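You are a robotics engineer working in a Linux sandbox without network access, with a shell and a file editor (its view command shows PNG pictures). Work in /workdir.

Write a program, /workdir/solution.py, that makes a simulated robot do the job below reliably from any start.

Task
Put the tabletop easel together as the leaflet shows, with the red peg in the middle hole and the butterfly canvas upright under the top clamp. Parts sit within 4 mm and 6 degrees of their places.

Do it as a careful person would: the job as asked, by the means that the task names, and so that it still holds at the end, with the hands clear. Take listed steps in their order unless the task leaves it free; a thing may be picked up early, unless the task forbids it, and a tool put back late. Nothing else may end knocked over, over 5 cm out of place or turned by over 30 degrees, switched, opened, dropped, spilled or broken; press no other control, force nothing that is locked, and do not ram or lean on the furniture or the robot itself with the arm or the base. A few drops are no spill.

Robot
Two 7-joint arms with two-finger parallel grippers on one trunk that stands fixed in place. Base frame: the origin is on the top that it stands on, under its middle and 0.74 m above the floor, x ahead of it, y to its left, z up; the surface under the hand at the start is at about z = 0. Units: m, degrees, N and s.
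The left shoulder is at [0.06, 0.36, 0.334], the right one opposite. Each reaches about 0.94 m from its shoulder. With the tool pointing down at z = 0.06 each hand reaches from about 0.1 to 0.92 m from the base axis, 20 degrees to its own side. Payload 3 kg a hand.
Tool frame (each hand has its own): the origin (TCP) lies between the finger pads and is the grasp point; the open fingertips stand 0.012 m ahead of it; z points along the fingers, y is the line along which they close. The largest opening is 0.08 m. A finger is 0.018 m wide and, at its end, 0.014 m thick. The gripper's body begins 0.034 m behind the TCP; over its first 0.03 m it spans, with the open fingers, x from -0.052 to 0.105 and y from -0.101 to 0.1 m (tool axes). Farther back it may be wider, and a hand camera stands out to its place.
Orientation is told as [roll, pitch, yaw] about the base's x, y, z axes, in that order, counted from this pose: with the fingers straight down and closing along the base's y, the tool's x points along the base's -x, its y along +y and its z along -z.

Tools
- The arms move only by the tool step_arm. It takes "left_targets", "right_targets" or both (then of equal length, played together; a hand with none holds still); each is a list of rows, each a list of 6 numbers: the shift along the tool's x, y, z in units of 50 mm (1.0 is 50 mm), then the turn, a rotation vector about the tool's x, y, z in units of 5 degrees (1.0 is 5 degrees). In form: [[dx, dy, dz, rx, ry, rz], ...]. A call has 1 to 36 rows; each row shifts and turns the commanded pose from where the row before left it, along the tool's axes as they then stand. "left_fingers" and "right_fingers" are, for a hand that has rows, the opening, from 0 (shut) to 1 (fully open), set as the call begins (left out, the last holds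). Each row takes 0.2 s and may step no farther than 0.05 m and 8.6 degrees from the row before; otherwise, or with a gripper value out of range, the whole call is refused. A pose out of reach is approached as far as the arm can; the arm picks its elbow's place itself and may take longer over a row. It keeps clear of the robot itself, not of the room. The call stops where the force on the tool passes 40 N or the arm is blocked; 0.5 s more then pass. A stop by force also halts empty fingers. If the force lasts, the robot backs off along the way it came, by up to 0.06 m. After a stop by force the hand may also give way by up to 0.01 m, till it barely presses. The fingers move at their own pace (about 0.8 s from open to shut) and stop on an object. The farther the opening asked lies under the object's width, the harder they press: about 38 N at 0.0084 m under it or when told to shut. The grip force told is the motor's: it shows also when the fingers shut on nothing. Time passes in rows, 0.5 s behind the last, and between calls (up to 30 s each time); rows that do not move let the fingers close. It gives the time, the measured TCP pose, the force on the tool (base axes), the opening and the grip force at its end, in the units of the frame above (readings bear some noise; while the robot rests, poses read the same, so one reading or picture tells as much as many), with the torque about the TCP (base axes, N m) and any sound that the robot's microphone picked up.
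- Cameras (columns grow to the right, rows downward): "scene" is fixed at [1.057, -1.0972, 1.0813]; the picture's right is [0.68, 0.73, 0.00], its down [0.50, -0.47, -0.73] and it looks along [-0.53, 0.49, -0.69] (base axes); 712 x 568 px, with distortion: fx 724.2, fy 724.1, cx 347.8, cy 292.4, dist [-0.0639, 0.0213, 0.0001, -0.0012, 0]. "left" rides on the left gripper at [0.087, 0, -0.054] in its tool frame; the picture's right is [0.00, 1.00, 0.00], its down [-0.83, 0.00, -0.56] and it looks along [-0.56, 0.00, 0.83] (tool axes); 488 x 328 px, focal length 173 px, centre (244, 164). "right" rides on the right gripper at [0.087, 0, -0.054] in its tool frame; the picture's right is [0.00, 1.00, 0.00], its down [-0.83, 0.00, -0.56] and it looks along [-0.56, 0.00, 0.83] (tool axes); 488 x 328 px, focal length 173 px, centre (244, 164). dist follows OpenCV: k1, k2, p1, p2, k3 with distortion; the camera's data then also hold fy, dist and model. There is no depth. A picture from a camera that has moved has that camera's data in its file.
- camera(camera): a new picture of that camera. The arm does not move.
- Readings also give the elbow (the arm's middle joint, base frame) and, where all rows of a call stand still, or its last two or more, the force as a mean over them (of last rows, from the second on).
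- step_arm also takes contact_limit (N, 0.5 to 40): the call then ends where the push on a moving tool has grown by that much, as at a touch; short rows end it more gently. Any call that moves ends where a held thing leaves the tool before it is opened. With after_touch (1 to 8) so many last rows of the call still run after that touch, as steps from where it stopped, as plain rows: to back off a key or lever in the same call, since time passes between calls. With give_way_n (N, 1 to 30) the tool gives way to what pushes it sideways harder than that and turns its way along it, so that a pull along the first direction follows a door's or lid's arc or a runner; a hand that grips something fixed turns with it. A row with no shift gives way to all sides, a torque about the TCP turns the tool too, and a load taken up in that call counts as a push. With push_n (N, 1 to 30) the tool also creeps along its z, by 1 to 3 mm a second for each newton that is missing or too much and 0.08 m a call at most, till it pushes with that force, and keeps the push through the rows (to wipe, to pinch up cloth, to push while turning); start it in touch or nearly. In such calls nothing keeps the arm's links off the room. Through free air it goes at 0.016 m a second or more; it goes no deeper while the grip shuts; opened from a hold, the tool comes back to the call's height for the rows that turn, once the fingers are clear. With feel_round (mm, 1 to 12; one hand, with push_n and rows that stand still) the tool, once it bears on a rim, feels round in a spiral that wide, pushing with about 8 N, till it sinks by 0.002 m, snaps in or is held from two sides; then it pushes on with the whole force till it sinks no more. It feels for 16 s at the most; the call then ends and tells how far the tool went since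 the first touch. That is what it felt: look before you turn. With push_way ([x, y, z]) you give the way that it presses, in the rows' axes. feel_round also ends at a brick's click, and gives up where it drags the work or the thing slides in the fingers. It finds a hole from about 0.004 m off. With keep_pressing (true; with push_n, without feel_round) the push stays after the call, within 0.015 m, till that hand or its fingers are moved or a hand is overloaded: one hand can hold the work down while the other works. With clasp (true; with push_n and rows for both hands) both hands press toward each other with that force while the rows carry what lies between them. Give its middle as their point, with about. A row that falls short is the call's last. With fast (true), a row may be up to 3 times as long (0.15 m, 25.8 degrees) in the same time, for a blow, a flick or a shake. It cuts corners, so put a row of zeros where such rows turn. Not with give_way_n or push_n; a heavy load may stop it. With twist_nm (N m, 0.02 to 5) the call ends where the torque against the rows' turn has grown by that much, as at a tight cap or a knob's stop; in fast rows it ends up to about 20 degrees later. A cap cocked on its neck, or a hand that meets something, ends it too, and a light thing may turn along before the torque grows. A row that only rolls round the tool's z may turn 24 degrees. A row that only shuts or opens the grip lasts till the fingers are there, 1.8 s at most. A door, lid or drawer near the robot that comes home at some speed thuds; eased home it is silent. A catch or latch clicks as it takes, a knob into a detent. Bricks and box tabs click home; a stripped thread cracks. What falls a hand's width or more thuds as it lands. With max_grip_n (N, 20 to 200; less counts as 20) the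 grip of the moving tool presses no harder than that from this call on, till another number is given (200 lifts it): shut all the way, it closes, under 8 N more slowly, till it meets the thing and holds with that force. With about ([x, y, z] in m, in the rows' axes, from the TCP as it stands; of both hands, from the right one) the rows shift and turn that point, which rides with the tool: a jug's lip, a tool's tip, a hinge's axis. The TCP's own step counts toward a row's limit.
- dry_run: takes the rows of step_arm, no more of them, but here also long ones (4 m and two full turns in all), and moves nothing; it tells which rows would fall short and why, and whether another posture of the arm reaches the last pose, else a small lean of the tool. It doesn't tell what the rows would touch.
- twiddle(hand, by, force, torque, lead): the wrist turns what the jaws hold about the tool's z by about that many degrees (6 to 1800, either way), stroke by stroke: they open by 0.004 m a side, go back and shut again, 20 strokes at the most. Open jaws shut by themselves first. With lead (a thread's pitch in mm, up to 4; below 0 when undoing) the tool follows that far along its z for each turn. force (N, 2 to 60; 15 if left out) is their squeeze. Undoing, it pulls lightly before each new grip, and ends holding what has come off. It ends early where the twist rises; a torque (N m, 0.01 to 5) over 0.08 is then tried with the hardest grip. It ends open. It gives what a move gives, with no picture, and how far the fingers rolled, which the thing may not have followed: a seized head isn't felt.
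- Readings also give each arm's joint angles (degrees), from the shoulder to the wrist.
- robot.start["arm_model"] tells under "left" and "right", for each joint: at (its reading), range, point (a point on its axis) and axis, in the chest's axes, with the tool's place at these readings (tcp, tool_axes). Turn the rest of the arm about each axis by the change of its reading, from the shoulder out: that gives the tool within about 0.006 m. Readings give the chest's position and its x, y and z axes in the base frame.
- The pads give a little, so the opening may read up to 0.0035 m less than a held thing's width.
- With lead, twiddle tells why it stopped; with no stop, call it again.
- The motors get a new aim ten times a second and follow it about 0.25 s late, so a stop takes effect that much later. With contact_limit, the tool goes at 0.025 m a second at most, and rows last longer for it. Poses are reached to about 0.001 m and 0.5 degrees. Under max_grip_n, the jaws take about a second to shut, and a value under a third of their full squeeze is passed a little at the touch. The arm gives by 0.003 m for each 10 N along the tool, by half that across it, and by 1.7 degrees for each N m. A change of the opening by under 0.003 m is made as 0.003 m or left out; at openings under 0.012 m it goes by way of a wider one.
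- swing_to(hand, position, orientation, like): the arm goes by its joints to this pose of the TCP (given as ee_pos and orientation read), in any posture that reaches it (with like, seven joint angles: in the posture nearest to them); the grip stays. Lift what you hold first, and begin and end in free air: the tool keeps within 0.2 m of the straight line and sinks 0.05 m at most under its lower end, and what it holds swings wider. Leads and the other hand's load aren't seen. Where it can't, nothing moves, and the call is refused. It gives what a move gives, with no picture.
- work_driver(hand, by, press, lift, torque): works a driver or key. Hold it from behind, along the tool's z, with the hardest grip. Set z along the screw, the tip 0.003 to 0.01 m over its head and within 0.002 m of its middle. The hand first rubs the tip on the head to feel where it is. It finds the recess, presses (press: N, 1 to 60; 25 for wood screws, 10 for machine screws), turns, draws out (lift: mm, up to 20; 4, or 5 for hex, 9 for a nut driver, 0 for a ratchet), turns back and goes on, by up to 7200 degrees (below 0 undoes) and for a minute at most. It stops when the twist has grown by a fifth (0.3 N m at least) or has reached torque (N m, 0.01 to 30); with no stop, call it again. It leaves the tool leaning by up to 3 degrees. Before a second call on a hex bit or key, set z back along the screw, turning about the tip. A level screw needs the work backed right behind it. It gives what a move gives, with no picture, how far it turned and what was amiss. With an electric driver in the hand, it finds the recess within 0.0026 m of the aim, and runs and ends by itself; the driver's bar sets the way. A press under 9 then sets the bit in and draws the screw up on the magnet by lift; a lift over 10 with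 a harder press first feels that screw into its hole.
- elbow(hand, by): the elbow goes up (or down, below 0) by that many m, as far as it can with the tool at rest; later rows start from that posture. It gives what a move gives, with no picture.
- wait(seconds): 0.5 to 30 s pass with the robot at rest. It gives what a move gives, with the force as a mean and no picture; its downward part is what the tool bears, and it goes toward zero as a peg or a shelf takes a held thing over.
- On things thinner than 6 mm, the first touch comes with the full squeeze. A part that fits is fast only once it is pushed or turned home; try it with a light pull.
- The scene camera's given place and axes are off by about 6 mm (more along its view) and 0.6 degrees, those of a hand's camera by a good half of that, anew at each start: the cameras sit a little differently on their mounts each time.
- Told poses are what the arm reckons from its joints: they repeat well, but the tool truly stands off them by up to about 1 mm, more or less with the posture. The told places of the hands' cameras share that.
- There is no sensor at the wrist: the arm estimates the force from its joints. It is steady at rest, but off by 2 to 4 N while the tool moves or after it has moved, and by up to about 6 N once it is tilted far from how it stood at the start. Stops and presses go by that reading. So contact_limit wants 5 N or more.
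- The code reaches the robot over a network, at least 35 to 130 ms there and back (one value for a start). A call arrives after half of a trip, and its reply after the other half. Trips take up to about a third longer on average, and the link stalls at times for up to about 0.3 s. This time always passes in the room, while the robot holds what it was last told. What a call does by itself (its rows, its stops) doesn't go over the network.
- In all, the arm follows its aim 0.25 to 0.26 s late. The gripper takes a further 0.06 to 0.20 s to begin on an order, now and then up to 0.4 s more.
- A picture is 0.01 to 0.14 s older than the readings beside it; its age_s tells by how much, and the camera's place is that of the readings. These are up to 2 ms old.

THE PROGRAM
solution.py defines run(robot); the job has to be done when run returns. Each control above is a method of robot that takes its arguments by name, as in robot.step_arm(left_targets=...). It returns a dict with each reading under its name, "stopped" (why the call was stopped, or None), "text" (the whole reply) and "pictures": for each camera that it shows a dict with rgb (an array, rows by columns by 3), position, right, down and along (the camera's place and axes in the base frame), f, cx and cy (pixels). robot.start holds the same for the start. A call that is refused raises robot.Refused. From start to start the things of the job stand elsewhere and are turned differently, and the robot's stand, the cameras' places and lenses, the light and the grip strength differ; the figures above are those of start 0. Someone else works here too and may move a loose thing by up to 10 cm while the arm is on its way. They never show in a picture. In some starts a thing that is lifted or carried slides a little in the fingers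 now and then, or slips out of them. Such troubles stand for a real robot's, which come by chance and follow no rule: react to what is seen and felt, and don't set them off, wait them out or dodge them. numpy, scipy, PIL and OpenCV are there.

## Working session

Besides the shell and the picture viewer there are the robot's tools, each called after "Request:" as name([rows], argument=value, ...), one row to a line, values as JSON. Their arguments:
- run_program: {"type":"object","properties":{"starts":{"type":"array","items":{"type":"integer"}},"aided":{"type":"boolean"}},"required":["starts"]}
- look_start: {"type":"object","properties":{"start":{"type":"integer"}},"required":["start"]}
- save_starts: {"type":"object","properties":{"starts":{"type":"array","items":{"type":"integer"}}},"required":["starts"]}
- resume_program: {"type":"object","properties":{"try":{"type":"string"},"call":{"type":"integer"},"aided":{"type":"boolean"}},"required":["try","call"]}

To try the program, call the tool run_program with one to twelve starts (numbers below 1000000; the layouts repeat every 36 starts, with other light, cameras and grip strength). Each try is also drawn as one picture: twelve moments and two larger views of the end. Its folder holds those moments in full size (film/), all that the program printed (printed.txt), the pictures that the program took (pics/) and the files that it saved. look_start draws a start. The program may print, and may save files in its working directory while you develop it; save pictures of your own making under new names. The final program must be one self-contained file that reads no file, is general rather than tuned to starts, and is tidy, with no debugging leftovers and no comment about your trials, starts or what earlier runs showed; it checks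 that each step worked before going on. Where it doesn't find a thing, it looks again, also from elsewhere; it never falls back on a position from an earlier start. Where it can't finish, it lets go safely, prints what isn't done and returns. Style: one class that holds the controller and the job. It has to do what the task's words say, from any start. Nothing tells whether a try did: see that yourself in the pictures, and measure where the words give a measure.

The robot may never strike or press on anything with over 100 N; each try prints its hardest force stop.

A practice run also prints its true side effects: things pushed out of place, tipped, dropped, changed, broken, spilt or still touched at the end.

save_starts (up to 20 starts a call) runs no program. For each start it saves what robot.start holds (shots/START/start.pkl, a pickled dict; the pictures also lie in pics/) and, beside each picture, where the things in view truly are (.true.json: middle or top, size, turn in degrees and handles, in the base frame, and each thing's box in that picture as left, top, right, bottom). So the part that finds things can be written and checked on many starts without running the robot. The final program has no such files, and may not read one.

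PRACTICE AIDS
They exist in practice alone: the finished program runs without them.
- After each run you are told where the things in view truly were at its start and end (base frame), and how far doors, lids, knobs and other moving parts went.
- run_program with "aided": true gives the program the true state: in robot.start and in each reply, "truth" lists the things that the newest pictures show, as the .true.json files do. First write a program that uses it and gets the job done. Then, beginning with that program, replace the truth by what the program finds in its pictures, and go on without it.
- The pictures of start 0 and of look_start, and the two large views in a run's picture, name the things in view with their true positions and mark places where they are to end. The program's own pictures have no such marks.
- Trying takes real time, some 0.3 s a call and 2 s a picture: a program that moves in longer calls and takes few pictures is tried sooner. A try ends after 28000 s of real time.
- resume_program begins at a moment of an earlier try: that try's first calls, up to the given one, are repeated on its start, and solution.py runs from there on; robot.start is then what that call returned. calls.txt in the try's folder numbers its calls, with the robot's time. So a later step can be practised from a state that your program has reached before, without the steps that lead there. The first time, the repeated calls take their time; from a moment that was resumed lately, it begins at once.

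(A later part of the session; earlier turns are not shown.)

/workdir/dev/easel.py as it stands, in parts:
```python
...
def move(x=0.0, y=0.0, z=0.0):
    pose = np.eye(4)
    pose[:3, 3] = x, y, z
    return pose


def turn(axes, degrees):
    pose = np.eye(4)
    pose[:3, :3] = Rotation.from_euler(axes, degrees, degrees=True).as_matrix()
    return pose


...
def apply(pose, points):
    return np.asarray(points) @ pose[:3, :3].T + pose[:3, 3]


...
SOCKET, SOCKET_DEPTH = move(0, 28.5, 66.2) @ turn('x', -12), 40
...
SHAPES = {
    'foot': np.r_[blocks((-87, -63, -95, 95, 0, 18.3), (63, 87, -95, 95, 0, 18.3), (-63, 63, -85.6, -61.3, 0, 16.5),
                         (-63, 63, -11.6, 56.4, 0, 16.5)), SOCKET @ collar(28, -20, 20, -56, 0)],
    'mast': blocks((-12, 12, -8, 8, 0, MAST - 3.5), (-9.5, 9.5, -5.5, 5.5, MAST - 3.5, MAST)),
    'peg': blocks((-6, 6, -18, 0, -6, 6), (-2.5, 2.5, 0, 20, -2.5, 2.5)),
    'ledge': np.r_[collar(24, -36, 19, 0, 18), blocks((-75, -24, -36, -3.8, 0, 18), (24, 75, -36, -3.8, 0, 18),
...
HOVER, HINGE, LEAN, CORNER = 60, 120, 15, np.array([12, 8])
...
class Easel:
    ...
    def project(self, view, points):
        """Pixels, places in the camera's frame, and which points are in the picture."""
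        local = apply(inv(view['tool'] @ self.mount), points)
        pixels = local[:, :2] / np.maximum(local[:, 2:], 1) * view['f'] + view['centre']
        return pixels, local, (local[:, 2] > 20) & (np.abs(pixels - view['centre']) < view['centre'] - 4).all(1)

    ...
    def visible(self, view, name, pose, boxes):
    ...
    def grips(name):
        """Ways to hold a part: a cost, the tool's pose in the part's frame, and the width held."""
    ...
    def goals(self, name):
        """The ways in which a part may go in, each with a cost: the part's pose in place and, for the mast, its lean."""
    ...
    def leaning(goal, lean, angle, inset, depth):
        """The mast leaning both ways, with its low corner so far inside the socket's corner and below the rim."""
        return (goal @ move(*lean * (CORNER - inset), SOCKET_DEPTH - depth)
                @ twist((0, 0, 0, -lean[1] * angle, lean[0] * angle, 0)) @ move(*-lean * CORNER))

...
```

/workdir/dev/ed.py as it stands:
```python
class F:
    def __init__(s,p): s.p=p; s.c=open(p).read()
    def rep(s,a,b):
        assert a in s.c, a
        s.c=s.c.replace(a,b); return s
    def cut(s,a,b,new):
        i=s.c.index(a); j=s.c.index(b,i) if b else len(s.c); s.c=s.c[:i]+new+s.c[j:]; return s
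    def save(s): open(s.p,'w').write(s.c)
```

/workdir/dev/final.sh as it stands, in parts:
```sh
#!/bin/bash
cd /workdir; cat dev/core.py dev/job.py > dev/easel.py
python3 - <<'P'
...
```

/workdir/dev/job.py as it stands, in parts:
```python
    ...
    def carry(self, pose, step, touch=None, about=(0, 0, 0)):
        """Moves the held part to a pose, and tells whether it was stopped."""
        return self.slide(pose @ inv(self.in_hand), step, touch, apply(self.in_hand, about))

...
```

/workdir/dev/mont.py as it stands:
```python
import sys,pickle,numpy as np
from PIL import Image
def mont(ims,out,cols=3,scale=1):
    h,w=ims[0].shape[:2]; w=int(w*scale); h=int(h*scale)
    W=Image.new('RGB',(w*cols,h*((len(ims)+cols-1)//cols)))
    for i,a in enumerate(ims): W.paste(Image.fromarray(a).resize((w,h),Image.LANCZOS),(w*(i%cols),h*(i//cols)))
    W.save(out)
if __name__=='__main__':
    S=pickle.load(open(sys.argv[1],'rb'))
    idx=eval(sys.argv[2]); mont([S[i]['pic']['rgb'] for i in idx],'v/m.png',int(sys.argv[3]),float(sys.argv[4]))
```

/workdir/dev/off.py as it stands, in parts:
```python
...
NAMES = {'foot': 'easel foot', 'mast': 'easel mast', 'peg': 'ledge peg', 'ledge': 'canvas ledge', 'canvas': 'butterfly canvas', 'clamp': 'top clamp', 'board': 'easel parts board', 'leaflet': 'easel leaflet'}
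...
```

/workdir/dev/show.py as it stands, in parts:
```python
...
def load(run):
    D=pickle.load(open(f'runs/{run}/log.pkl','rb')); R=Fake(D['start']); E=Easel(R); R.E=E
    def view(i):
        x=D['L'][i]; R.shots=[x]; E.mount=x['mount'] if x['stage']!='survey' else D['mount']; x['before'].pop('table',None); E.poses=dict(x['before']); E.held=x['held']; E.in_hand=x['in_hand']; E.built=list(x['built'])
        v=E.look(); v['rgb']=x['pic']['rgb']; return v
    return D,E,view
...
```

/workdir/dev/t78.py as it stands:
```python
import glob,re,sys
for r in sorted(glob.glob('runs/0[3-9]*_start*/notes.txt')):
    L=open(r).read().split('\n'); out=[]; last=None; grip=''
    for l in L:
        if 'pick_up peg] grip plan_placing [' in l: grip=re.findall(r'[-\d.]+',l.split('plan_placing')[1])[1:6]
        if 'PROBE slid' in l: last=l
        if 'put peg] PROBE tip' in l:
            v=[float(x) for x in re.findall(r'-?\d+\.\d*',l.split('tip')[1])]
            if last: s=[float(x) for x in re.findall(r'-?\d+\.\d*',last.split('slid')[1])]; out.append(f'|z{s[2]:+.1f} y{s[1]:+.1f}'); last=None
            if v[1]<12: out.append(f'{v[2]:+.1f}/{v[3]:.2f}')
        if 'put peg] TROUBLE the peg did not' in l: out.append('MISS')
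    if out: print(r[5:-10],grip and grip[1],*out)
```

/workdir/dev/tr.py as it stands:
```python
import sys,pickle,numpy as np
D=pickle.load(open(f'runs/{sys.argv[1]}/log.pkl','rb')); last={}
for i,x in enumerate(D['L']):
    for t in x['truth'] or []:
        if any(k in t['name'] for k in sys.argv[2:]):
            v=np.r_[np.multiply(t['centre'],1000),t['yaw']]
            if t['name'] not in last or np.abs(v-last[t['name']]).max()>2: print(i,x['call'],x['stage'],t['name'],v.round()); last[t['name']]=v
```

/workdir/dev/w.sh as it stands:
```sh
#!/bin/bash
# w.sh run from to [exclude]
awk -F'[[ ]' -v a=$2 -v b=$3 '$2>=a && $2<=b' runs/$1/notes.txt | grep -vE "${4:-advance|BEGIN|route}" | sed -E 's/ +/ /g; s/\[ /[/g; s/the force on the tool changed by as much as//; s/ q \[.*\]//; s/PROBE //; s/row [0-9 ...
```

```bash
cd /workdir; python3 dev/t78.py | grep -E "^05[258]" | cut -c1-200; dev/w.sh 058_start129 92 130 "advance|BEGIN|route"
```

```text
052_start102 9. |z+0.0 y-0.3 +0.3/0.54
052_start108 9. |z-0.3 y-0.8 +0.3/0.51
052_start109 9. |z+4.0 y-0.3 +0.2/0.50
052_start110 9. |z+0.0 y-0.2 +1.0/0.56
052_start111 9. |z-0.4 y-0.4 +0.1/0.49
052_start112 9. |z+0.2 y-1.2 +0.7/0.54
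052_start113 9. |z+1.4 y+0.2 +0.7/0.52
052_start114 9. |z-0.2 y-0.4 +0.7/0.52
055_start115 9. |z-0.1 y-0.6 +0.1/0.59
055_start116 9. |z-0.9 y+0.1 +1.2/0.53
055_start117 9. |z-0.3 y-0.6 +1.2/0.55
055_start118 9. |z-0.4 y-0.5 +0.9/0.49
055_start119 9. |z-1.7 y-0.6 +1.8/0.38 MISS |z-1.1 y-0.1 +0.4/0.33 MISS |z+0.5 y-0.7 +0.9/0.47
055_start120 9. |z-0.6 y-0.4 +0.8/0.51
055_start121 9. |z-0.5 y+0.1 +0.7/0.49
055_start122 9. |z+3.6 y+0.1 +0.1/0.25 MISS |z-0.2 y+0.0 +1.1/0.53
055_start123 9. |z+2.2 y-0.6 +0.4/0.29 MISS |z+0.1 y-0.0 +2.0/0.39 MISS |z-2.6 y-0.5 +0.8/0.55
055_start124 9. |z-0.1 y-0.5 +1.1/0.48
055_start125 9. |z+0.5 y-1.0 +0.3/0.61
055_start126 9. |z+1.4 y-0.2 +1.4/0.51 MISS |z-0.1 y+0.0 +1.5/0.48
058_start127 9. |z+1.2 y-0.5 -0.1/0.51
058_start128 9. |z+0.6 y-0.3 -0.7/0.49 MISS |z-1.0 y+0.1 -0.9/0.48
058_start129 9. |z+0.5 y-0.6 -0.5/0.57 MISS |z+0.5 y-0.3 -1.7/0.59 MISS |z+0.1 y-0.3 -0.6/0.59 MISS |z-0.0 y-0.8 -1.2/0.57 MISS |z+0.9 y-0.3 -0.6/0.41 MISS |z-0.7 y-1.0 -0.5/0.41 MISS |z-1.2 y-0.6 -0.
058_start130 9. |z+0.2 y+0.0 -0.9/0.51
058_start131 9. |z+0.3 y-0.8 -0.6/0.55
058_start132 9. |z+0.4 y-0.0 -0.3/0.57
058_start133 9. |z+0.3 y-0.6 -0.5/0.54
058_start134 9. |z+0.9 y-0.5 -0.5/0.57
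058_start135 9. |z+2.6 y-0.7 -0.4/0.57 MISS |z+0.7 y-1.6 -2.1/0.54 MISS |z+1.3 y-0.6 -0.5/0.56
058_start136 9. |z+0.2 y-0.1 -0.4/0.48
058_start137 9. |z+0.7 y-0.1 -1.0/0.51 MISS |z+2.3 y-0.3 -2.0/0.51 MISS |z-0.6 y-0.2 -0.8/0.51
058_start138 9. |z+0.6 y+0.1 -0.7/0.51 MISS |z+1.8 y+0.1 -1.2/0.52 MISS |z+2.7 y+0.1 -0.3/0.50
[93 release peg] slide err [0.1 -0.2 -0.2 -0. 0.1 0. ] F [1.1, -2.3, -0.3] w 30.6 
[94 release peg] fit v [22] 0.69 foot+mast [-0.6 1.1 -0. 0. 0.1 0.1]
[94 release peg] fit v [22] 0.78 mast [-0. 0. 0. 0. 0.1 0. ]
[94 release peg] refit v [22] 0.72 peg [0.1 -4.7 -0.2 0.2 0. -0.1]
[94 release peg] misplacement peg 1.18 0.72
[97 release peg] fit v [23] 0.76 foot+mast [0.4 1.9 -0.3 0. 0.1 -0.3]
[97 release peg] fit v [23] 0.77 mast [-0. 0. -0. -0.6 0.3 0.1]
[97 release peg] refit v [23] 0.79 peg [-0.2 -5.2 -0.5 0.3 -0. -0.3]
[97 release peg] misplacement peg 1.32 0.79
[99 release peg] fit v [24] 0.76 foot+mast [-0.2 -0.7 -0. 0. 0.1 0.1]
[99 release peg] fit v [24] 0.82 mast [-0. -0. 0. 0.7 0.1 -0.1]
[99 release peg] refit v [24] 0.56 peg [-0. -4.7 -0.2 0.2 0. -0.1]
[99 release peg] misplacement peg 1.18 0.56
[101 release peg] slide err [-0.1 -0.1 0.1 -0.1 -0. -0. ] F [0.4, -0.9, -0.4] w 30.6 
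[103 put peg] slide err [-0.4 0.1 -0.1 -0. -0. -0. ] F [1.1, -2.0, -1.1] w 16.3 
[103 put peg] TROUBLE the peg did not go into its place
[103 start] entry
[105 put peg] slide err [-0.1 0.2 -0. -0. -0. -0. ] F [1.2, -3.1, -0.4] w 16.3 
[110 measure_load] slid [0.1 -0.3 0.5 -0. -0. -0. ] 0.71
[110 put peg] fit v [26] 0.74 foot+mast [0. -0.8 -0.3 0.1 0.1 -0.2]
[110 put peg] refit v [26] 0.75 foot+mast [0.1 -0.8 -0.3 0.1 0.1 0. ]
[110 put peg] fit v [26] 0.90 mast [-0. 0. 0. 0.1 0. 0. ]
[111 put peg] slide err [0.3 -0.4 0.5 0. -0.1 0.1] F [1.7, -1.2, -1.5] w 16.3 
[112 put peg] fit v [26, 27] 0.75 mast [-0. -1.8 1.2 0. 0. -0. ]
[113 put peg] slide err [-0.2 -0.3 0.3 -0.2 0.1 -0. ] F [1.0, -1.4, -0.9] w 16.3 
[114 put peg] slide err [0.3 -0.1 0.4 0.1 -0.1 0.1] F [1.2, -1.1, -1.4] w 16.3 
[115 put peg] fit v [28] 0.59 foot+mast [-0. -0. 1.4 0.1 -0.2 -0.1]
[115 put peg] tip [1.8 6.8 -1.7] 0.59
[116 put peg] slide err [-0.3 -0.1 -0. 0. -0. 0. ] F [2.0, 0.2, -1.8] w 16.3 
[117 put peg] fit v [29] 0.60 foot+mast [0.2 -0.7 1.8 0.5 -0. 0. ]
[117 put peg] tip [1.4 20.1 -1.7] 0.60
[119 release peg] slide err [-0.1 0. -0.6 -0. -0. 0. ] F [0.2, -2.0, -0.8] w 30.2 
[120 release peg] fit v [30] 0.68 foot+mast [-0.1 0.5 0.1 -0.1 -0.2 0.5]
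[120 release peg] refit v [30] 0.68 foot+mast [-0.1 0.5 0.1 -0.1 -0.2 0.5]
[120 release peg] fit v [30] 0.74 mast [0. -0. 0. -0. -0.1 0. ]
[120 release peg] refit v [30] 0.78 peg [0.3 -5.5 -0. 0. 0. 0.1]
[120 release peg] misplacement peg 1.37 0.78
[122 release peg] fit v [31] 0.76 foot+mast [-0.9 0.5 0.3 -0. -0.1 -0.1]
[122 release peg] refit v [31] 0.76 foot+mast [-0.6 0.6 0.2 -0. -0.1 -0.2]
[122 release peg] fit v [31] 0.77 mast [0. -0. 0. 0.5 -0.3 0. ]
[122 release peg] refit v [31] 0.78 peg [0.3 -5.8 -0.1 0. -0. 0.1]
[122 release peg] misplacement peg 1.44 0.78
[124 release peg] fit v [32] 0.73 foot+mast [-0.3 0.8 -0.2 -0. -0.1 0.2]
[124 release peg] refit v [32] 0.74 foot+mast [-0.2 1. -0.4 -0. -0.1 0.4]
[124 release peg] fit v [32] 0.68 mast [0. -0. -0. 0. -0.1 0.3]
[124 release peg] refit v [32] 0.40 peg [0.7 -4.6 -0.3 0.1 -0. 0.5]
[124 release peg] misplacement peg 1.17 0.40
[126 release peg] slide err [-0.3 0.1 0.7 -0.1 -0. -0.1] F [1.1, -1.5, -0.3] w 30.2 
[128 put peg] slide err [-0.1 0.4 0.2 -0. -0.1 -0.1] F [1.6, -1.8, -1.7] w 16.3 
[128 put peg] TROUBLE the peg did not go into its place
[128 start] entry
[130 put_back] slide err [0.3 -0.2 0.2 -0. 0.1 -0.1] F [-0.4, -0.7, -1.6] w 16.3 
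```

```bash
cd /workdir; cat > dev/t86.py <<'P'
from show import *
def T(truth,n):
    t=[x for x in truth or [] if x['name']==NAMES[n]]; return t[0] if t else None
for run in sys.argv[1:]:
    D,E,view=load(run); print(run)
    for i,x in enumerate(D['L']):
        if x['stage'] in('put peg','release peg'):
            f,m,p=[T(x['truth'],n) for n in('foot','mast','peg')]
            if not(f and m and p): continue
            F=move(*np.multiply(f['centre'][:2],1000))@turn('z',f['yaw']); s=apply(F@SOCKET,(0,0,-20)); c=np.multiply(m['centre'],1000)
            hole=s+(c-s)*68/125; pt=np.multiply(p['centre'],1000); R=(F@SOCKET)[:3,:3]
            inh=((pt-apply(x['tool']@x['in_hand'],(0,1,0)))@R).round(1) if x['held'] else ''
            print(' ',i,x['stage'],'foot',np.multiply(f['centre'],1000).round(1),round(f['yaw'],1),'mast',((c-s)@R).round(1),'peg-hole',((pt-hole)@R).round(1),'true-model',inh)
P
OMP_NUM_THREADS=1 python3 dev/t86.py 058_start129 | head -24; OMP_NUM_THREADS=1 python3 dev/t86.py 058_start130 055_start115 058_start137
```

```text
058_start129
  18 put peg foot [ 345. -690.   35.] -170.0 mast [ -1.    1.6 125.4] peg-hole [-37.2 -56.9  47. ] true-model [ 0.3 -0.8 -0.5]
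  19 put peg foot [ 345. -690.   35.] -170.0 mast [ -1.    1.6 125.4] peg-hole [-13.4 -36.5  18.6] true-model [-0.2 -0.3 -0.7]
  20 put peg foot [ 345. -690.   35.] -170.0 mast [ -1.    1.6 125.4] peg-hole [ -0.1 -20.5   0.5] true-model [-0.5 -0.2 -0.8]
  21 put peg foot [ 346. -692.   35.] -170.0 mast [  1.    1.2 125.4] peg-hole [ -0.6 -11.1   0.5] true-model [-0.9 -0.4 -0.8]
  22 release peg foot [ 346. -692.   35.] -170.0 mast [ -0.    1.4 125.4] peg-hole [  0.9 -11.1  -0.5] true-model 
  23 release peg foot [ 346. -692.   35.] -170.0 mast [ -0.    1.4 125.4] peg-hole [  0.9 -11.1  -0.5] true-model 
  24 release peg foot [ 346. -692.   35.] -170.0 mast [ -0.    1.4 125.4] peg-hole [  0.9 -11.1  -0.5] true-model 
  26 put peg foot [ 346. -692.   35.] -170.0 mast [ -0.    1.4 125.4] peg-hole [-50.4 -62.9  62.1] true-model [-0.6 -2.5  0.4]
  27 put peg foot [ 346. -692.   35.] -170.0 mast [ -0.    1.4 125.4] peg-hole [-14.2 -38.3  18.2] true-model [-1.4 -2.1  0. ]
  28 put peg foot [ 346. -692.   35.] -169.0 mast [ -0.1   1.6 125.4] peg-hole [  0.2 -23.6  -0.1] true-model [-1.4 -2.5 -0.3]
  29 put peg foot [ 346. -692.   35.] -169.0 mast [ -1.1   1.8 125.5] peg-hole [  1.2 -10.4   0.6] true-model [-0.4 -1.9  0.1]
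  30 release peg foot [ 346. -692.   35.] -169.0 mast [ -1.1   1.8 125.5] peg-hole [  1.  -11.2  -0.5] true-model 
  31 release peg foot [ 346. -692.   35.] -169.0 mast [ -1.1   1.8 125.5] peg-hole [  1.  -11.2  -0.5] true-model 
  32 release peg foot [ 346. -692.   35.] -169.0 mast [ -1.1   1.8 125.5] peg-hole [  1.  -11.2  -0.5] true-model 
  37 put peg foot [ 346. -692.   35.] -169.0 mast [ -1.1   1.8 125.5] peg-hole [-38.6 -53.1  47.8] true-model [-0.4 -1.   0. ]
  38 put peg foot [ 346. -692.   35.] -169.0 mast [ -1.1   1.8 125.5] peg-hole [-14.2 -36.2  18.7] true-model [-1.  -1.1 -1.2]
  39 put peg foot [ 346. -693.   35.] -169.0 mast [ -1.1   1.8 125.5] peg-hole [  0.3 -20.6   0.5] true-model [ 0.1 -0.9 -0.6]
  40 put peg foot [ 346. -694.   35.] -169.0 mast [ -1.1   1.8 125.5] peg-hole [ -0.8 -10.    0.7] true-model [-0.7 -0.9 -0.4]
  41 release peg foot [ 346. -694.   35.] -169.0 mast [ -1.1   1.8 125.5] peg-hole [  0.2 -10.   -0.3] true-model 
  42 release peg foot [ 346. -694.   35.] -169.0 mast [ -1.1   1.8 125.5] peg-hole [  0.2 -10.   -0.3] true-model 
  43 release peg foot [ 346. -694.   35.] -169.0 mast [ -1.1   1.8 125.5] peg-hole [  0.2 -10.   -0.3] true-model 
  45 put peg foot [ 346. -694.   35.] -169.0 mast [ -1.1   1.8 125.5] peg-hole [-52.7 -60.6  61.6] true-model [-0.3 -2.1  0.1]
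  46 put peg foot [ 346. -694.   35.] -169.0 mast [ -1.1   1.8 125.5] peg-hole [-15.3 -37.2  19.5] true-model [-1.2 -2.8  0. ]
058_start130
  18 put peg foot [ 315. -690.   35.] -170.0 mast [ -0.2   0.4 125.2] peg-hole [-38.3 -59.8  44.3] true-model [1.1 0.6 0.2]
  19 put peg foot [ 315. -690.   35.] -170.0 mast [ -0.2   0.4 125.2] peg-hole [-14.2 -37.6  17.4] true-model [ 1.5 -0.3 -0.2]
  20 put peg foot [ 315. -690.   35.] -170.0 mast [ -1.2   0.6 125.2] peg-hole [  0.8 -21.1   0.4] true-model [ 1.3  0.  -0.6]
  21 put peg foot [ 315. -690.   35.] -170.0 mast [ -2.    1.7 125.5] peg-hole [ 0.4 -9.3  0.9] true-model [1.1 0.4 0.1]
  22 release peg foot [ 315. -690.   35.] -170.0 mast [ -1.    1.6 125.4] peg-hole [-0.2 -9.  -0.1] true-model 
055_start115
  18 put peg foot [ 395. -689.   35.] -170.0 mast [ -0.    1.4 125.4] peg-hole [-39.2 -53.4  46.7] true-model [ 0.9  1.6 -0.7]
  19 put peg foot [ 395. -689.   35.] -170.0 mast [ -0.    1.4 125.4] peg-hole [-13.7 -35.2  17.9] true-model [ 0.1  0.5 -0.7]
  20 put peg foot [ 395. -690.   35.] -170.0 mast [  1.    1.2 125.4] peg-hole [  0.3 -17.4   0.2] true-model [ 0.6  1.3 -1.4]
  21 put peg foot [ 395. -690.   35.] -170.0 mast [  0.2   2.4 125.6] peg-hole [ 0.7 -6.7  0.4] true-model [ 0.6  1.5 -1.2]
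  22 release peg foot [ 395. -690.   35.] -170.0 mast [ -0.    1.4 125.4] peg-hole [ 0.6 -6.9 -0.7] true-model 
058_start137
  26 put peg foot [ 353. -692.   35.] -170.0 mast [ -1.    1.6 125.4] peg-hole [-40.3 -57.2  45.9] true-model [ 0.  -1.7 -0.5]
  27 put peg foot [ 353. -692.   35.] -170.0 mast [ -1.    1.6 125.4] peg-hole [-14.5 -37.3  18.4] true-model [-0.2 -1.6  0.3]
  28 put peg foot [ 353. -692.   35.] -170.0 mast [ -1.    1.6 125.4] peg-hole [ -1.4 -22.3   0.2] true-model [-0.9 -2.4 -0.3]
  29 put peg foot [ 354. -692.   35.] -170.0 mast [ -1.    1.6 125.4] peg-hole [  0.7 -10.3   0.7] true-model [ 0.1 -2.2  0.5]
  30 release peg foot [ 354. -692.   35.] -170.0 mast [ -0.    1.4 125.4] peg-hole [  1.1 -10.2  -0.3] true-model 
  31 release peg foot [ 354. -692.   35.] -170.0 mast [ -0.    1.4 125.4] peg-hole [  1.1 -10.2  -0.3] true-model 
  32 release peg foot [ 354. -692.   35.] -170.0 mast [ -0.    1.4 125.4] peg-hole [  1.1 -10.2  -0.3] true-model 
  34 put peg foot [ 354. -692.   35.] -170.0 mast [ -0.    1.4 125.4] peg-hole [-50.  -60.8  61.5] true-model [ 0.5 -2.1 -0.6]
  35 put peg foot [ 354. -692.   35.] -170.0 mast [ -0.    1.4 125.4] peg-hole [-15.4 -39.3  19. ] true-model [-1.4 -3.4  1.2]
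  36 put peg foot [ 355. -695.   35.] -170.0 mast [ -0.    1.4 125.4] peg-hole [  0.5 -25.8   0.4] true-model [-0.2 -2.8  1.1]
  37 put peg foot [ 355. -696.   35.] -170.0 mast [ -1.    1.6 125.4] peg-hole [  0.9 -14.5   0.8] true-model [-0.6 -3.3  1.6]
  42 put peg foot [ 355. -696.   35.] -170.0 mast [ -1.    1.6 125.4] peg-hole [-38.5 -59.1  48.6] true-model [-0.6 -1.1  1.2]
  43 put peg foot [ 355. -696.   35.] -170.0 mast [ -1.    1.6 125.4] peg-hole [-14.2 -35.4  18.9] true-model [-0.1 -0.9  0.3]
  44 put peg foot [ 355. -697.   35.] -170.0 mast [ -2.    1.7 125.5] peg-hole [  0.3 -21.6   0.3] true-model [ 0.2 -1.1 -0.2]
  45 put peg foot [ 356. -698.   35.] -170.0 mast [ -1.2   0.6 125.2] peg-hole [-0.2 -9.4 -0.2] true-model [-0.7 -1.3  0. ]
  46 release peg foot [ 356. -698.   35.] -170.0 mast [ -1.2   0.6 125.2] peg-hole [ 0.7 -9.6 -0.2] true-model 
  47 release peg foot [ 356. -698.   35.] -170.0 mast [ -1.2   0.6 125.2] peg-hole [ 0.7 -9.6 -0.2] true-model 
  48 release peg foot [ 356. -698.   35.] -170.0 mast [ -1.2   0.6 125.2] peg-hole [ 0.7 -9.6 -0.2] true-model 
```

```bash
cd /workdir; grep -n "def plug_in" -A18 dev/job_v8.py; python3 - <<'P'
import pickle,numpy as np
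np.set_printoptions(precision=2,suppress=True)
res=pickle.load(open('dev/pegres.pkl','rb'))
for k in res[0][1]:
    a=np.array([r[1][k] for r in res]); print(k,len(a),'mean',a.mean(0),'sd',a.std(0),'min',a.min(0),'max',a.max(0))
P
for s in 127 128 129 130 131 132 133 134 135 136 137 138; do grep -E "put peg\] fit v \[[0-9]+, |misplacement peg|put peg\] PROBE tip" runs/058_start$s/notes.txt | head -4 | sed -E 's/^\[[^]]*\] (PROBE )?//; s/ +/ /g' | tr '\n' '|'; echo; done
```

```text
291:    def plug_in(self, goal):
292-        """Pushes the peg in. The easel gives way to a peg that misses the hole, so it has to be seen to stay put."""
293-        mast = self.poses['mast']
294-        self.poses.update(self.fit([self.look()], [({'mast': mast}, goal, (1, 0.1, 1.5, 0.1, 0.1, 0.1))], (2.5, 2, 1.5, 1.5))[0])
295-        spiral = 0.5 * np.sqrt(self.misses) * np.exp(2.4j * self.misses)
296-        goal = self.poses['mast'] @ move(spiral.imag, 0, 0.6 - spiral.real) @ inv(mast) @ goal
297-        easel = {part: self.poses[part] for part in self.built}
298-        self.carry(goal @ move(y=-25), 4)
299-        for short in (13, 1):
300-            self.carry(goal @ move(y=-short), 1.5)
301-            poses, support = self.fit([self.look()], [(easel, goal, (1.5, 1.5, 1.5, 1, 1, 1))], (4, 2.5, 1.5))
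302-            tip = self.held_point(poses['mast'] @ PLACES['peg'][1], (0, 20, 0))
303-            self.probe(f'tip {tip} {support:.2f}')
304-            if support < SEEN or tip[1] < 20 - short - 3:
305-                return False
306-        return True
307-
308-    def bring(self, name):
309-        """Carries the held part into sight of its place and measures both: the goal, the lean and the entry."""
first 57 mean [-0.83 -1.58  0.98] sd [0.68 1.07 0.68] min [-2.63 -3.9  -0.37] max [0.88 0.34 3.36]
now 57 mean [-0.7  -1.57  1.33] sd [0.66 1.07 0.77] min [-2.58 -3.9  -0.23] max [0.4  0.35 3.57]
two 57 mean [-0.45 -0.56  0.51] sd [0.72 1.38 0.75] min [-2.8  -4.86 -0.95] max [0.57 2.5  3.09]
two1 57 mean [-0.44 -0.56  0.52] sd [0.7  1.37 0.75] min [-2.8  -4.75 -0.92] max [0.59 2.48 3.15]
one 57 mean [-0.48 -0.7   0.93] sd [0.66 1.29 0.8 ] min [-2.35 -4.25 -0.54] max [0.56 2.29 2.97]
one1 57 mean [-0.46 -0.75  0.94] sd [0.67 1.3  0.8 ] min [-2.31 -4.38 -0.58] max [0.62 2.37 2.98]
peg 57 mean [-0.2  -0.25  0.78] sd [0.69 0.9  0.65] min [-1.85 -2.53 -0.66] max [1.1  1.2  2.84]
mast 57 mean [ 0.63  1.33 -0.2 ] sd [0.64 0.59 0.43] min [-2.25  0.3  -1.27] max [2.28 3.55 1.4 ]
fit v [27, 28] 0.66 mast [-0.1 -2.4 1.4 0. 0.1 -0. ]|tip [ 0.1 7.5 -0.1] 0.51|tip [ 0.5 19. -0.4] 0.50|misplacement peg 0.40 0.63|
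fit v [28, 29] 0.67 mast [-0. -1.4 0.9 0. 0. -0. ]|tip [ 0.7 5.1 -0.7] 0.49|tip [ 1. 18.2 -0.8] 0.48|misplacement peg 1.17 0.70|
fit v [18, 19] 0.72 mast [ 0. -2.1 1.3 0. 0. -0. ]|tip [ 0.4 7.7 -0.5] 0.57|tip [ 0.7 19. -0.5] 0.56|misplacement peg 1.18 0.72|
fit v [18, 19] 0.67 mast [-0. -3.1 1.7 0. 0.1 -0. ]|tip [ 0.8 8.4 -0.9] 0.51|tip [ 0.1 19.7 -0.6] 0.53|misplacement peg 0.63 0.69|
fit v [18, 19] 0.71 mast [ 0. -0.7 0.4 0. 0. 0. ]|tip [ 0.4 8.5 -0.6] 0.55|tip [ 0.5 19.9 -0.1] 0.54|misplacement peg 0.27 0.76|
fit v [80, 81] 0.70 mast [ 0. -1.2 0.7 0. 0. 0. ]|tip [ 0.6 6.2 -0.3] 0.57|tip [ 0.8 18.2 -0.8] 0.58|misplacement peg 0.59 0.77|
fit v [18, 19] 0.72 mast [ 0. -1.5 0.9 -0. -0. 0. ]|tip [ 0.5 7.4 -0.5] 0.54|tip [ 0.8 19.6 -0.8] 0.58|misplacement peg 0.63 0.78|
fit v [18, 19] 0.70 mast [-0. -1.3 0.7 -0. -0. 0. ]|tip [-0.2 7.6 -0.5] 0.57|tip [-0.2 18.8 -0.4] 0.58|misplacement peg 0.68 0.68|
fit v [18, 19] 0.67 mast [-0.1 -1.8 1.1 -0. -0. 0. ]|tip [ 0.2 7.5 -0.4] 0.57|tip [ 0.6 18. -0.4] 0.53|misplacement peg 1.37 0.81|
fit v [18, 19] 0.64 mast [-0.1 -2. 1.1 0. 0. -0. ]|tip [ 0.1 7.2 -0.4] 0.48|tip [ 0.4 20.4 -0.6] 0.47|misplacement peg 0.40 0.62|
fit v [26, 27] 0.67 mast [-0.1 -1.5 0.8 -0. -0. 0. ]|tip [ 0.4 8.4 -1. ] 0.51|tip [ 0.6 19.9 -0.7] 0.48|misplacement peg 1.00 0.69|
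fit v [18, 19] 0.67 mast [-0.1 -1.1 0.5 0. 0. -0. ]|tip [ 0.4 6.6 -0.7] 0.51|tip [ 0.9 19.3 -1. ] 0.49|misplacement peg 1.04 0.78|
```

```bash
cd /workdir; cat > /tmp/e4.py <<'P'
import sys; sys.path.insert(0,'dev')
from ed import F
F('dev/job.py').rep("""        for short in (13, 1):
            self.carry(goal @ move(y=-short), 1.5)
""","""        for depth in (7, 22):
            self.carry(goal @ move(y=depth - 20), 1.5)
""").rep("tip[1] < 20 - short - 3:","tip[1] < min(depth, 20) - 3:").save()
P
python3 /tmp/e4.py; dev/w.sh 058_start132 28 60; dev/w.sh 058_start132 230 262; OMP_NUM_THREADS=1 python3 dev/tr.py 058_start132 foot | head
```

```text
[32 stand_foot] STOP  [0.8, -0.1, -0.5] w 55.9 34.1 at [380. -714. 48.] t 64.6
[32 stand_foot] slide err [-0.2 0.7 -0.2 -0.1 -0.2 -0.1] F [0.8, -0.1, -0.5] w 55.9 STOPPED
[32 stand_foot] lower -4 [-0.8 0.5 -1.3] True
[34 stand_foot] slide err [-0.5 0.3 -0.3 0.1 0.1 0.1] F [-1.2, -0.1, 1.1] w 69.9 
[35 stand_foot] fit v [9] 0.63 foot [-0.4 0.2 -1.3 0.3 -0.2 0.1]
[35 pick_up mast] grip plan_placing [0. 2. 280. 94. 94. -49.] [0. 0. 0.] 24 46 [33. 20. 14. 132. -21. 62. -9.] 0
[39 take mast] slide err [0.3 -0.2 0.4 0. -0. 0.1] F [-1.2, -1.8, 2.8] w 46.0 
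[40 take mast] fit v [10] 0.87 mast [0.3 0.1 0.3 -0.3 0.1 0. ]
[40 take mast] fit v [10] 0.87 mast [0. 0. 0. -0. 0. 0.]
[41 take mast] slide err [0.1 0. 0.2 0. -0.2 0.1] F [-0.4, -0.5, 3.3] w 46.0 
[42 take mast] fit v [10, 11] 0.80 mast [0.2 0.1 0.4 -0.1 0. 0.1]
[42 take mast] fit v [11] 0.79 mast [-0. 0. 0. 0. -0. -0.]
[43 take mast] slide err [0.2 -0.1 0.1 -0. -0.1 0.1] F [-0.3, -1.7, 3.6] w 46.0 
[44 take mast] fit v [10, 11, 12] 0.80 mast [0.2 0.1 0.4 -0.1 -0. 0. ]
[44 take mast] fit v [12] 0.78 mast [-0.1 0. -0. 0. -0. -0. ]
[46 take mast] slide err [-0.1 0. 0.7 -0. 0.1 0. ] F [-0.5, -1.8, -0.2] w 23.7 
[47 put mast] slide err [-0.3 0.2 -0. -0.1 0. 0. ] F [-1.2, -1.7, -0.5] w 23.7 
[53 measure_load] load 0.79 0.79
[53 measure_load] slid [0.3 -0.2 0.5 0.1 0.3 -0.1] 0.79
[53 put mast] fit v [13] 0.00 foot [-0. 0. 0. 0. 0. 0.]
[53 put mast] refit v [13] 0.00 foot [-0. 0. 0. 0. 0. 0.]
[53 put mast] TROUBLE the easel is not where it was
[53 start] entry
[59 measure_load] load 0.75 0.77
[59 measure_load] slid [-0. -0.1 0. -0. -0.1 0. ] 0.75
[59 put mast] fit v [15] 0.21 foot [-0.4 -1. 0. -0. 0. 0.3]
[59 put mast] refit v [15] 0.28 foot [-4. 0.2 -0. 0. 0. 1.2]
[59 put mast] TROUBLE the easel is not where it was
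[59 start] entry
[230 take mast] slide err [-0.1 0. 0.1 -0. -0.1 -0. ] F [-0.5, -1.5, 0.3] w 23.7 
[231 put mast] slide err [0.1 -0.4 -0.2 0.1 -0.1 -0. ] F [-0.9, -0.1, 0.0] w 23.7 
[238 measure_load] load 0.77 0.77
[238 measure_load] slid [0.2 -0.2 0.4 -0.1 -0.1 0.1] 0.77
[238 put mast] fit v [58] 0.00 foot [-0. -0. 0. 0. 0. -0.]
[238 put mast] refit v [58] 0.00 foot [-7. 0. -0. 0. -0. 4.]
[238 put mast] TROUBLE the easel is not where it was
[238 start] entry
[244 measure_load] load 0.79 0.78
[244 measure_load] slid [0. -0. 0. -0. 0. 0.] 0.79
[244 put mast] fit v [60] 0.49 foot [-1.1 -1. 0. -0. 0. -0.1]
[244 put mast] refit v [60] 0.49 foot [-1.1 -1. 0. -0. 0. -0.1]
[245 put mast] slide err [-0.2 0.4 -0.4 0.1 -0.1 0. ] F [0.0, -2.1, 1.9] w 23.7 
[246 put mast] STOP  [-0.5, -1.6, 2.5] w 23.7 34.2 at [444. -698. 334.] t 631.5
[246 put mast] slide err [-0.3 0.1 0.4 0. -0. 0. ] F [-0.5, -1.6, 2.5] w 23.7 STOPPED
[246 put mast] depth 3.1
[247 put mast] slide err [-0.5 0. -0. -0.1 0.1 0.2] F [-1.8, -2.3, 0.5] w 23.7 
[248 put mast] slide err [0.2 0.1 0.6 -0.1 -0. -0.1] F [3.1, 0.5, 0.5] w 23.7 
[249 put mast] slide err [0. -0. 0.3 -0.1 -0.2 -0.2] F [0.8, -1.4, 1.3] w 23.7 
[249 put mast] lower 26.873508808604676 [-0.8 -1.4 26.6] False
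[250 put mast] slide err [0.5 0.3 0.1 0.3 -0.2 -0.1] F [2.4, -0.7, 2.6] w 23.7 
[250 put mast] lower 8 [-1.5 -1.3 7.3] False
[251 put mast] STOP  [1.0, -0.7, 3.5] w 23.7 34.5 at [390. -768. 297.] t 642.6
[251 put mast] slide err [-0.1 -0.2 0.3 0.3 -0.2 0. ] F [1.0, -0.7, 3.5] w 23.7 STOPPED
[251 put mast] lower -9 [-1.1 -1.3 -0.1] True
[253 release mast] slide err [-0.2 0.1 -0.3 -0. 0.3 0. ] F [0.5, -0.1, 1.0] w 37.7 
[254 release mast] fit v [61] 0.00 foot [0. 0. 0. 0. 0. 0.]
[254 release mast] refit v [61] 0.00 foot [0. 0. 0. 0. 0. 0.]
[254 release mast] refit v [61] 0.84 mast [-0.2 0. 0.3 -0.5 0.1 0.3]
[254 release mast] misplacement mast 0.31 0.84
0 4 survey easel foot [ 312. -623.   35. -151.]
9 35 stand_foot easel foot [ 376. -690.   35. -170.]
```

```bash
cd /workdir; OMP_NUM_THREADS=1 python3 dev/show.py 058_start132 "[13,15,60,61]" 2 1.3
```

```text
(no output)
```

View /workdir/v/m.png

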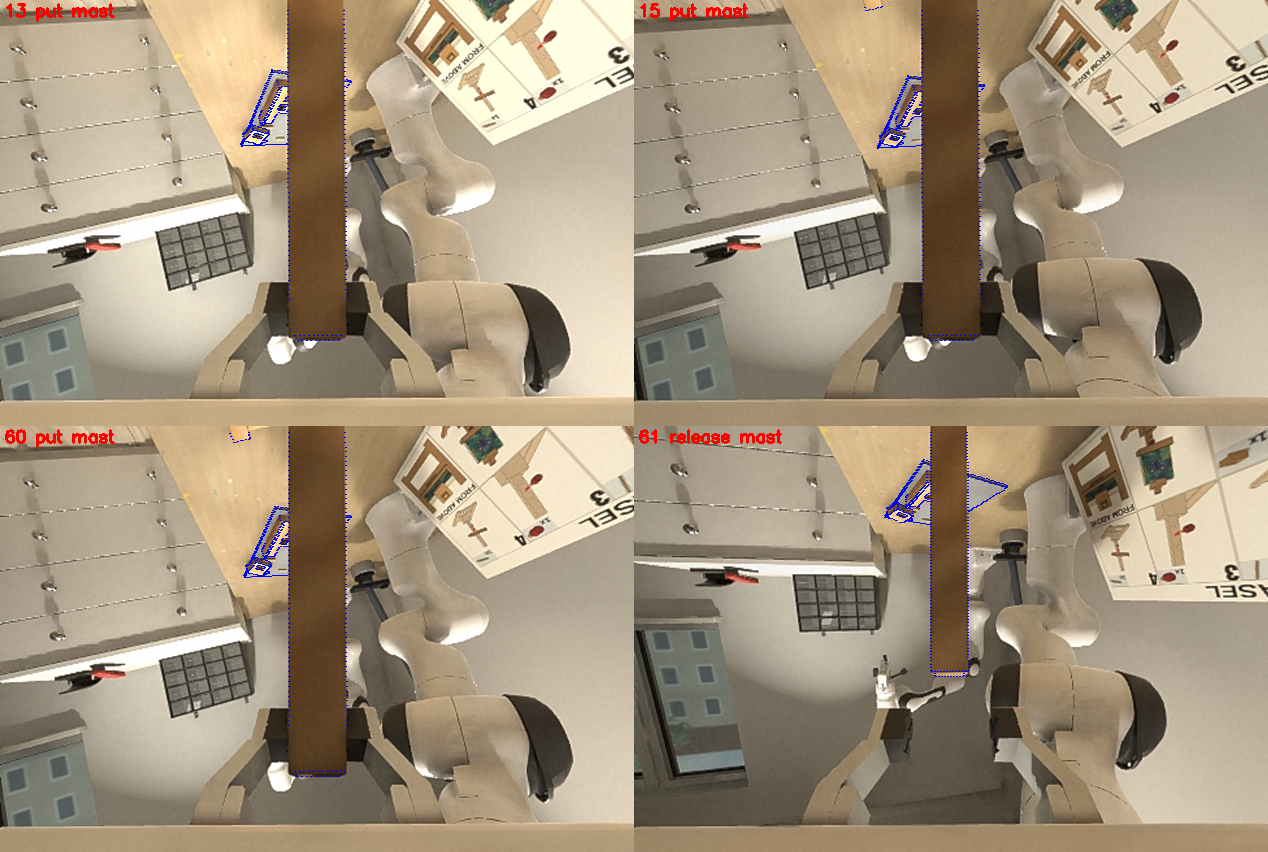

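```bash
cd /workdir; cat > dev/t87.py <<'P'
from show import *
import glob
for r in [r[5:] for p in sys.argv[1:] for r in sorted(glob.glob('runs/'+p))]:
    try: D,E,view=load(r)
    except Exception: continue
    out=[]
    for name in ('mast','ledge','canvas','clamp'):
        ids=[i for i,l in enumerate(D['L']) if l['stage']=='put '+name]
        if not ids: continue
        v=view(ids[0]); l=D['L'][ids[0]]; E.poses[name]=l['tool']@l['in_hand']
        boxes=np.concatenate([T@SHAPES[m] for m,T in E.poses.items() if m!='board'])
        n=len(E.visible(v,'foot',E.poses['foot'],boxes)); px=E.project(v,apply(E.poses['foot']@SOCKET,[(0,0,0)]))[0][0]
        out.append(f"{name} n{n} px{px.round().astype(int)} tool{apply(inv(E.poses['foot']),l['tool'][:3,3]).round().astype(int)}" if name=='mast' else f'{name} n{n}')
    print(r[1:3],r[9:],*out)
P
OMP_NUM_THREADS=1 python3 dev/t87.py "058_*" "055_*" "052_*" "051_*" | sed -E 's/ +/ /g'
```

```text
58 127 mast n168 px[232 -3] tool[-67 67 370] ledge n136 canvas n114 clamp n54
58 128 mast n156 px[232 -9] tool[-67 67 369] ledge n110 canvas n104 clamp n120
58 129 mast n179 px[235 1] tool[-67 69 369] ledge n135 canvas n130 clamp n121
58 130 mast n81 px[230 -47] tool[-67 72 369] ledge n123 canvas n116 clamp n123
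58 131 mast n162 px[233 -6] tool[-66 68 369] ledge n113 canvas n129 clamp n124
58 132 mast n0 px[ 227 -112] tool[-68 77 372] ledge n136 canvas n133 clamp n146
58 133 mast n172 px[233 -2] tool[-66 68 370] ledge n129 canvas n125 clamp n116
58 134 mast n162 px[232 -7] tool[-66 68 369] ledge n132 canvas n116 clamp n114
58 135 mast n170 px[227 -10] tool[-66 68 370] ledge n87 canvas n123 clamp n118
58 136 mast n184 px[234 -4] tool[-67 67 369] ledge n133 canvas n114 clamp n60
58 137 mast n157 px[234 -9] tool[-67 68 370] ledge n123 canvas n132 clamp n104
58 138 mast n188 px[231 -4] tool[-66 68 369] ledge n121 canvas n132 clamp n124
55 115 mast n172 px[234 -3] tool[-65 67 368] ledge n136 canvas n114 clamp n112
55 116 mast n168 px[231 -3] tool[-66 68 369] ledge n128 canvas n102 clamp n113
55 117 mast n171 px[230 -5] tool[-66 67 369] ledge n121 canvas n104 clamp n114
55 118 mast n163 px[233 -4] tool[-67 69 372] ledge n145 canvas n130 clamp n119
55 119 mast n183 px[232 -2] tool[-66 69 370] ledge n126 canvas n114 clamp n123
55 120 mast n178 px[232 0] tool[-67 70 372] ledge n140 canvas n135 clamp n117
55 121 mast n173 px[233 -4] tool[-66 67 369] ledge n139 canvas n132 clamp n110
55 122 mast n180 px[232 -2] tool[-66 67 369] ledge n138 canvas n113 clamp n114
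55 123 mast n166 px[235 -3] tool[-67 67 369] ledge n145 canvas n143 clamp n122
55 124 mast n187 px[228 -3] tool[-67 68 370] ledge n148 canvas n134 clamp n123
55 125 mast n160 px[231 -7] tool[-66 68 370] ledge n134 canvas n141 clamp n113
55 126 mast n175 px[234 -3] tool[-66 67 369] ledge n137 canvas n113 clamp n0
52 102 mast n160 px[233 -8] tool[-67 68 369] ledge n136 canvas n127 clamp n137
52 108 mast n100 px[233 -37] tool[-67 77 369] ledge n140 canvas n140 clamp n15
52 109 mast n177 px[229 -5] tool[-67 68 370] ledge n106 canvas n128 clamp n117
52 110 mast n165 px[234 -4] tool[-66 68 369] ledge n141 canvas n139 clamp n111
52 111 mast n177 px[231 0] tool[-66 69 369] ledge n117 canvas n113 clamp n116
52 112 mast n148 px[234 -13] tool[-66 69 370] ledge n107 canvas n128 clamp n0
52 113 mast n208 px[233 2] tool[-63 70 356] ledge n136 canvas n111 clamp n32
52 114 mast n149 px[234 -12] tool[-66 67 369] ledge n112 canvas n104 clamp n121
51 100
51 101 mast n164 px[233 -5] tool[-66 67 370] ledge n118 canvas n125 clamp n123
51 102
51 103 mast n156 px[234 -6] tool[-66 68 369] ledge n114 canvas n132 clamp n108
51 104 mast n160 px[233 -8] tool[-66 68 368] ledge n137 canvas n117 clamp n129
51 105 mast n171 px[234 0] tool[-67 68 369] ledge n141 canvas n132 clamp n143
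51 106 mast n160 px[234 -7] tool[-66 69 370] ledge n131 canvas n117 clamp n108
51 107 mast n105 px[230 -32] tool[-66 77 370] ledge n146 canvas n108 clamp n0
```

```bash
cd /workdir; cat > dev/t88.py <<'P'
from show import *
D,E,view=load('058_start132'); v=view(13)
for c,grip,w in E.grips('mast'):
    if abs(grip[2,3]-280)>1 or norm(grip[:2,3])>3: continue
    out=[]
    for _,goal,lean in E.goals('mast'):
        entry=E.leaning(goal,lean,LEAN,5,-8); d=(goal@grip)[:2,2]
        row=[]
        for k in (0,500):
            tool=move(*d*-(60+k*max(0.79+grip[2,2],0)),25)@entry@grip
            row.append(int(E.project({**v,'tool':tool},apply(E.poses['foot']@SOCKET,[(0,0,0)]))[0][0][1]))
        out.append(f'{row} y{tool[1,3]:.0f}')
    print(grip[:2,3],round(np.degrees(np.arcsin(-grip[2,2]))),*out)
P
OMP_NUM_THREADS=1 python3 dev/t88.py
```

```text
[2. 0.] 52 [-1, 0] y-712 [-1, 0] y-722 [-37, -37] y-736 [-37, -37] y-698
[2. 0.] 45 [-34, -3] y-723 [-34, -3] y-721 [-83, -52] y-746 [-84, -52] y-697
[2. 0.] 35 [-102, 4] y-739 [-103, 4] y-714 [-187, -68] y-763 [-188, -69] y-690
[-2.  0.] 52 [-37, -37] y-698 [-37, -37] y-736 [-1, 0] y-722 [-1, 0] y-712
[-2.  0.] 45 [-84, -52] y-697 [-83, -52] y-746 [-34, -3] y-721 [-34, -3] y-723
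[-2.  0.] 35 [-188, -69] y-690 [-187, -68] y-763 [-103, 4] y-714 [-102, 4] y-739
[0. 2.] 52 [0, 0] y-743 [-38, -38] y-690 [0, 0] y-767 [-38, -38] y-667
[0. 2.] 45 [-35, -3] y-781 [-82, -53] y-662 [-35, -3] y-805 [-82, -53] y-639
[0. 2.] 35 [-108, -2] y-850 [-179, -61] y-603 [-108, -2] y-873 [-179, -61] y-580
[ 0. -2.] 52 [-38, -38] y-667 [0, 0] y-767 [-38, -38] y-690 [0, 0] y-743
[ 0. -2.] 45 [-82, -53] y-639 [-35, -3] y-805 [-82, -53] y-662 [-35, -3] y-781
[ 0. -2.] 35 [-179, -61] y-580 [-108, -2] y-873 [-179, -61] y-603 [-108, -2] y-850
```

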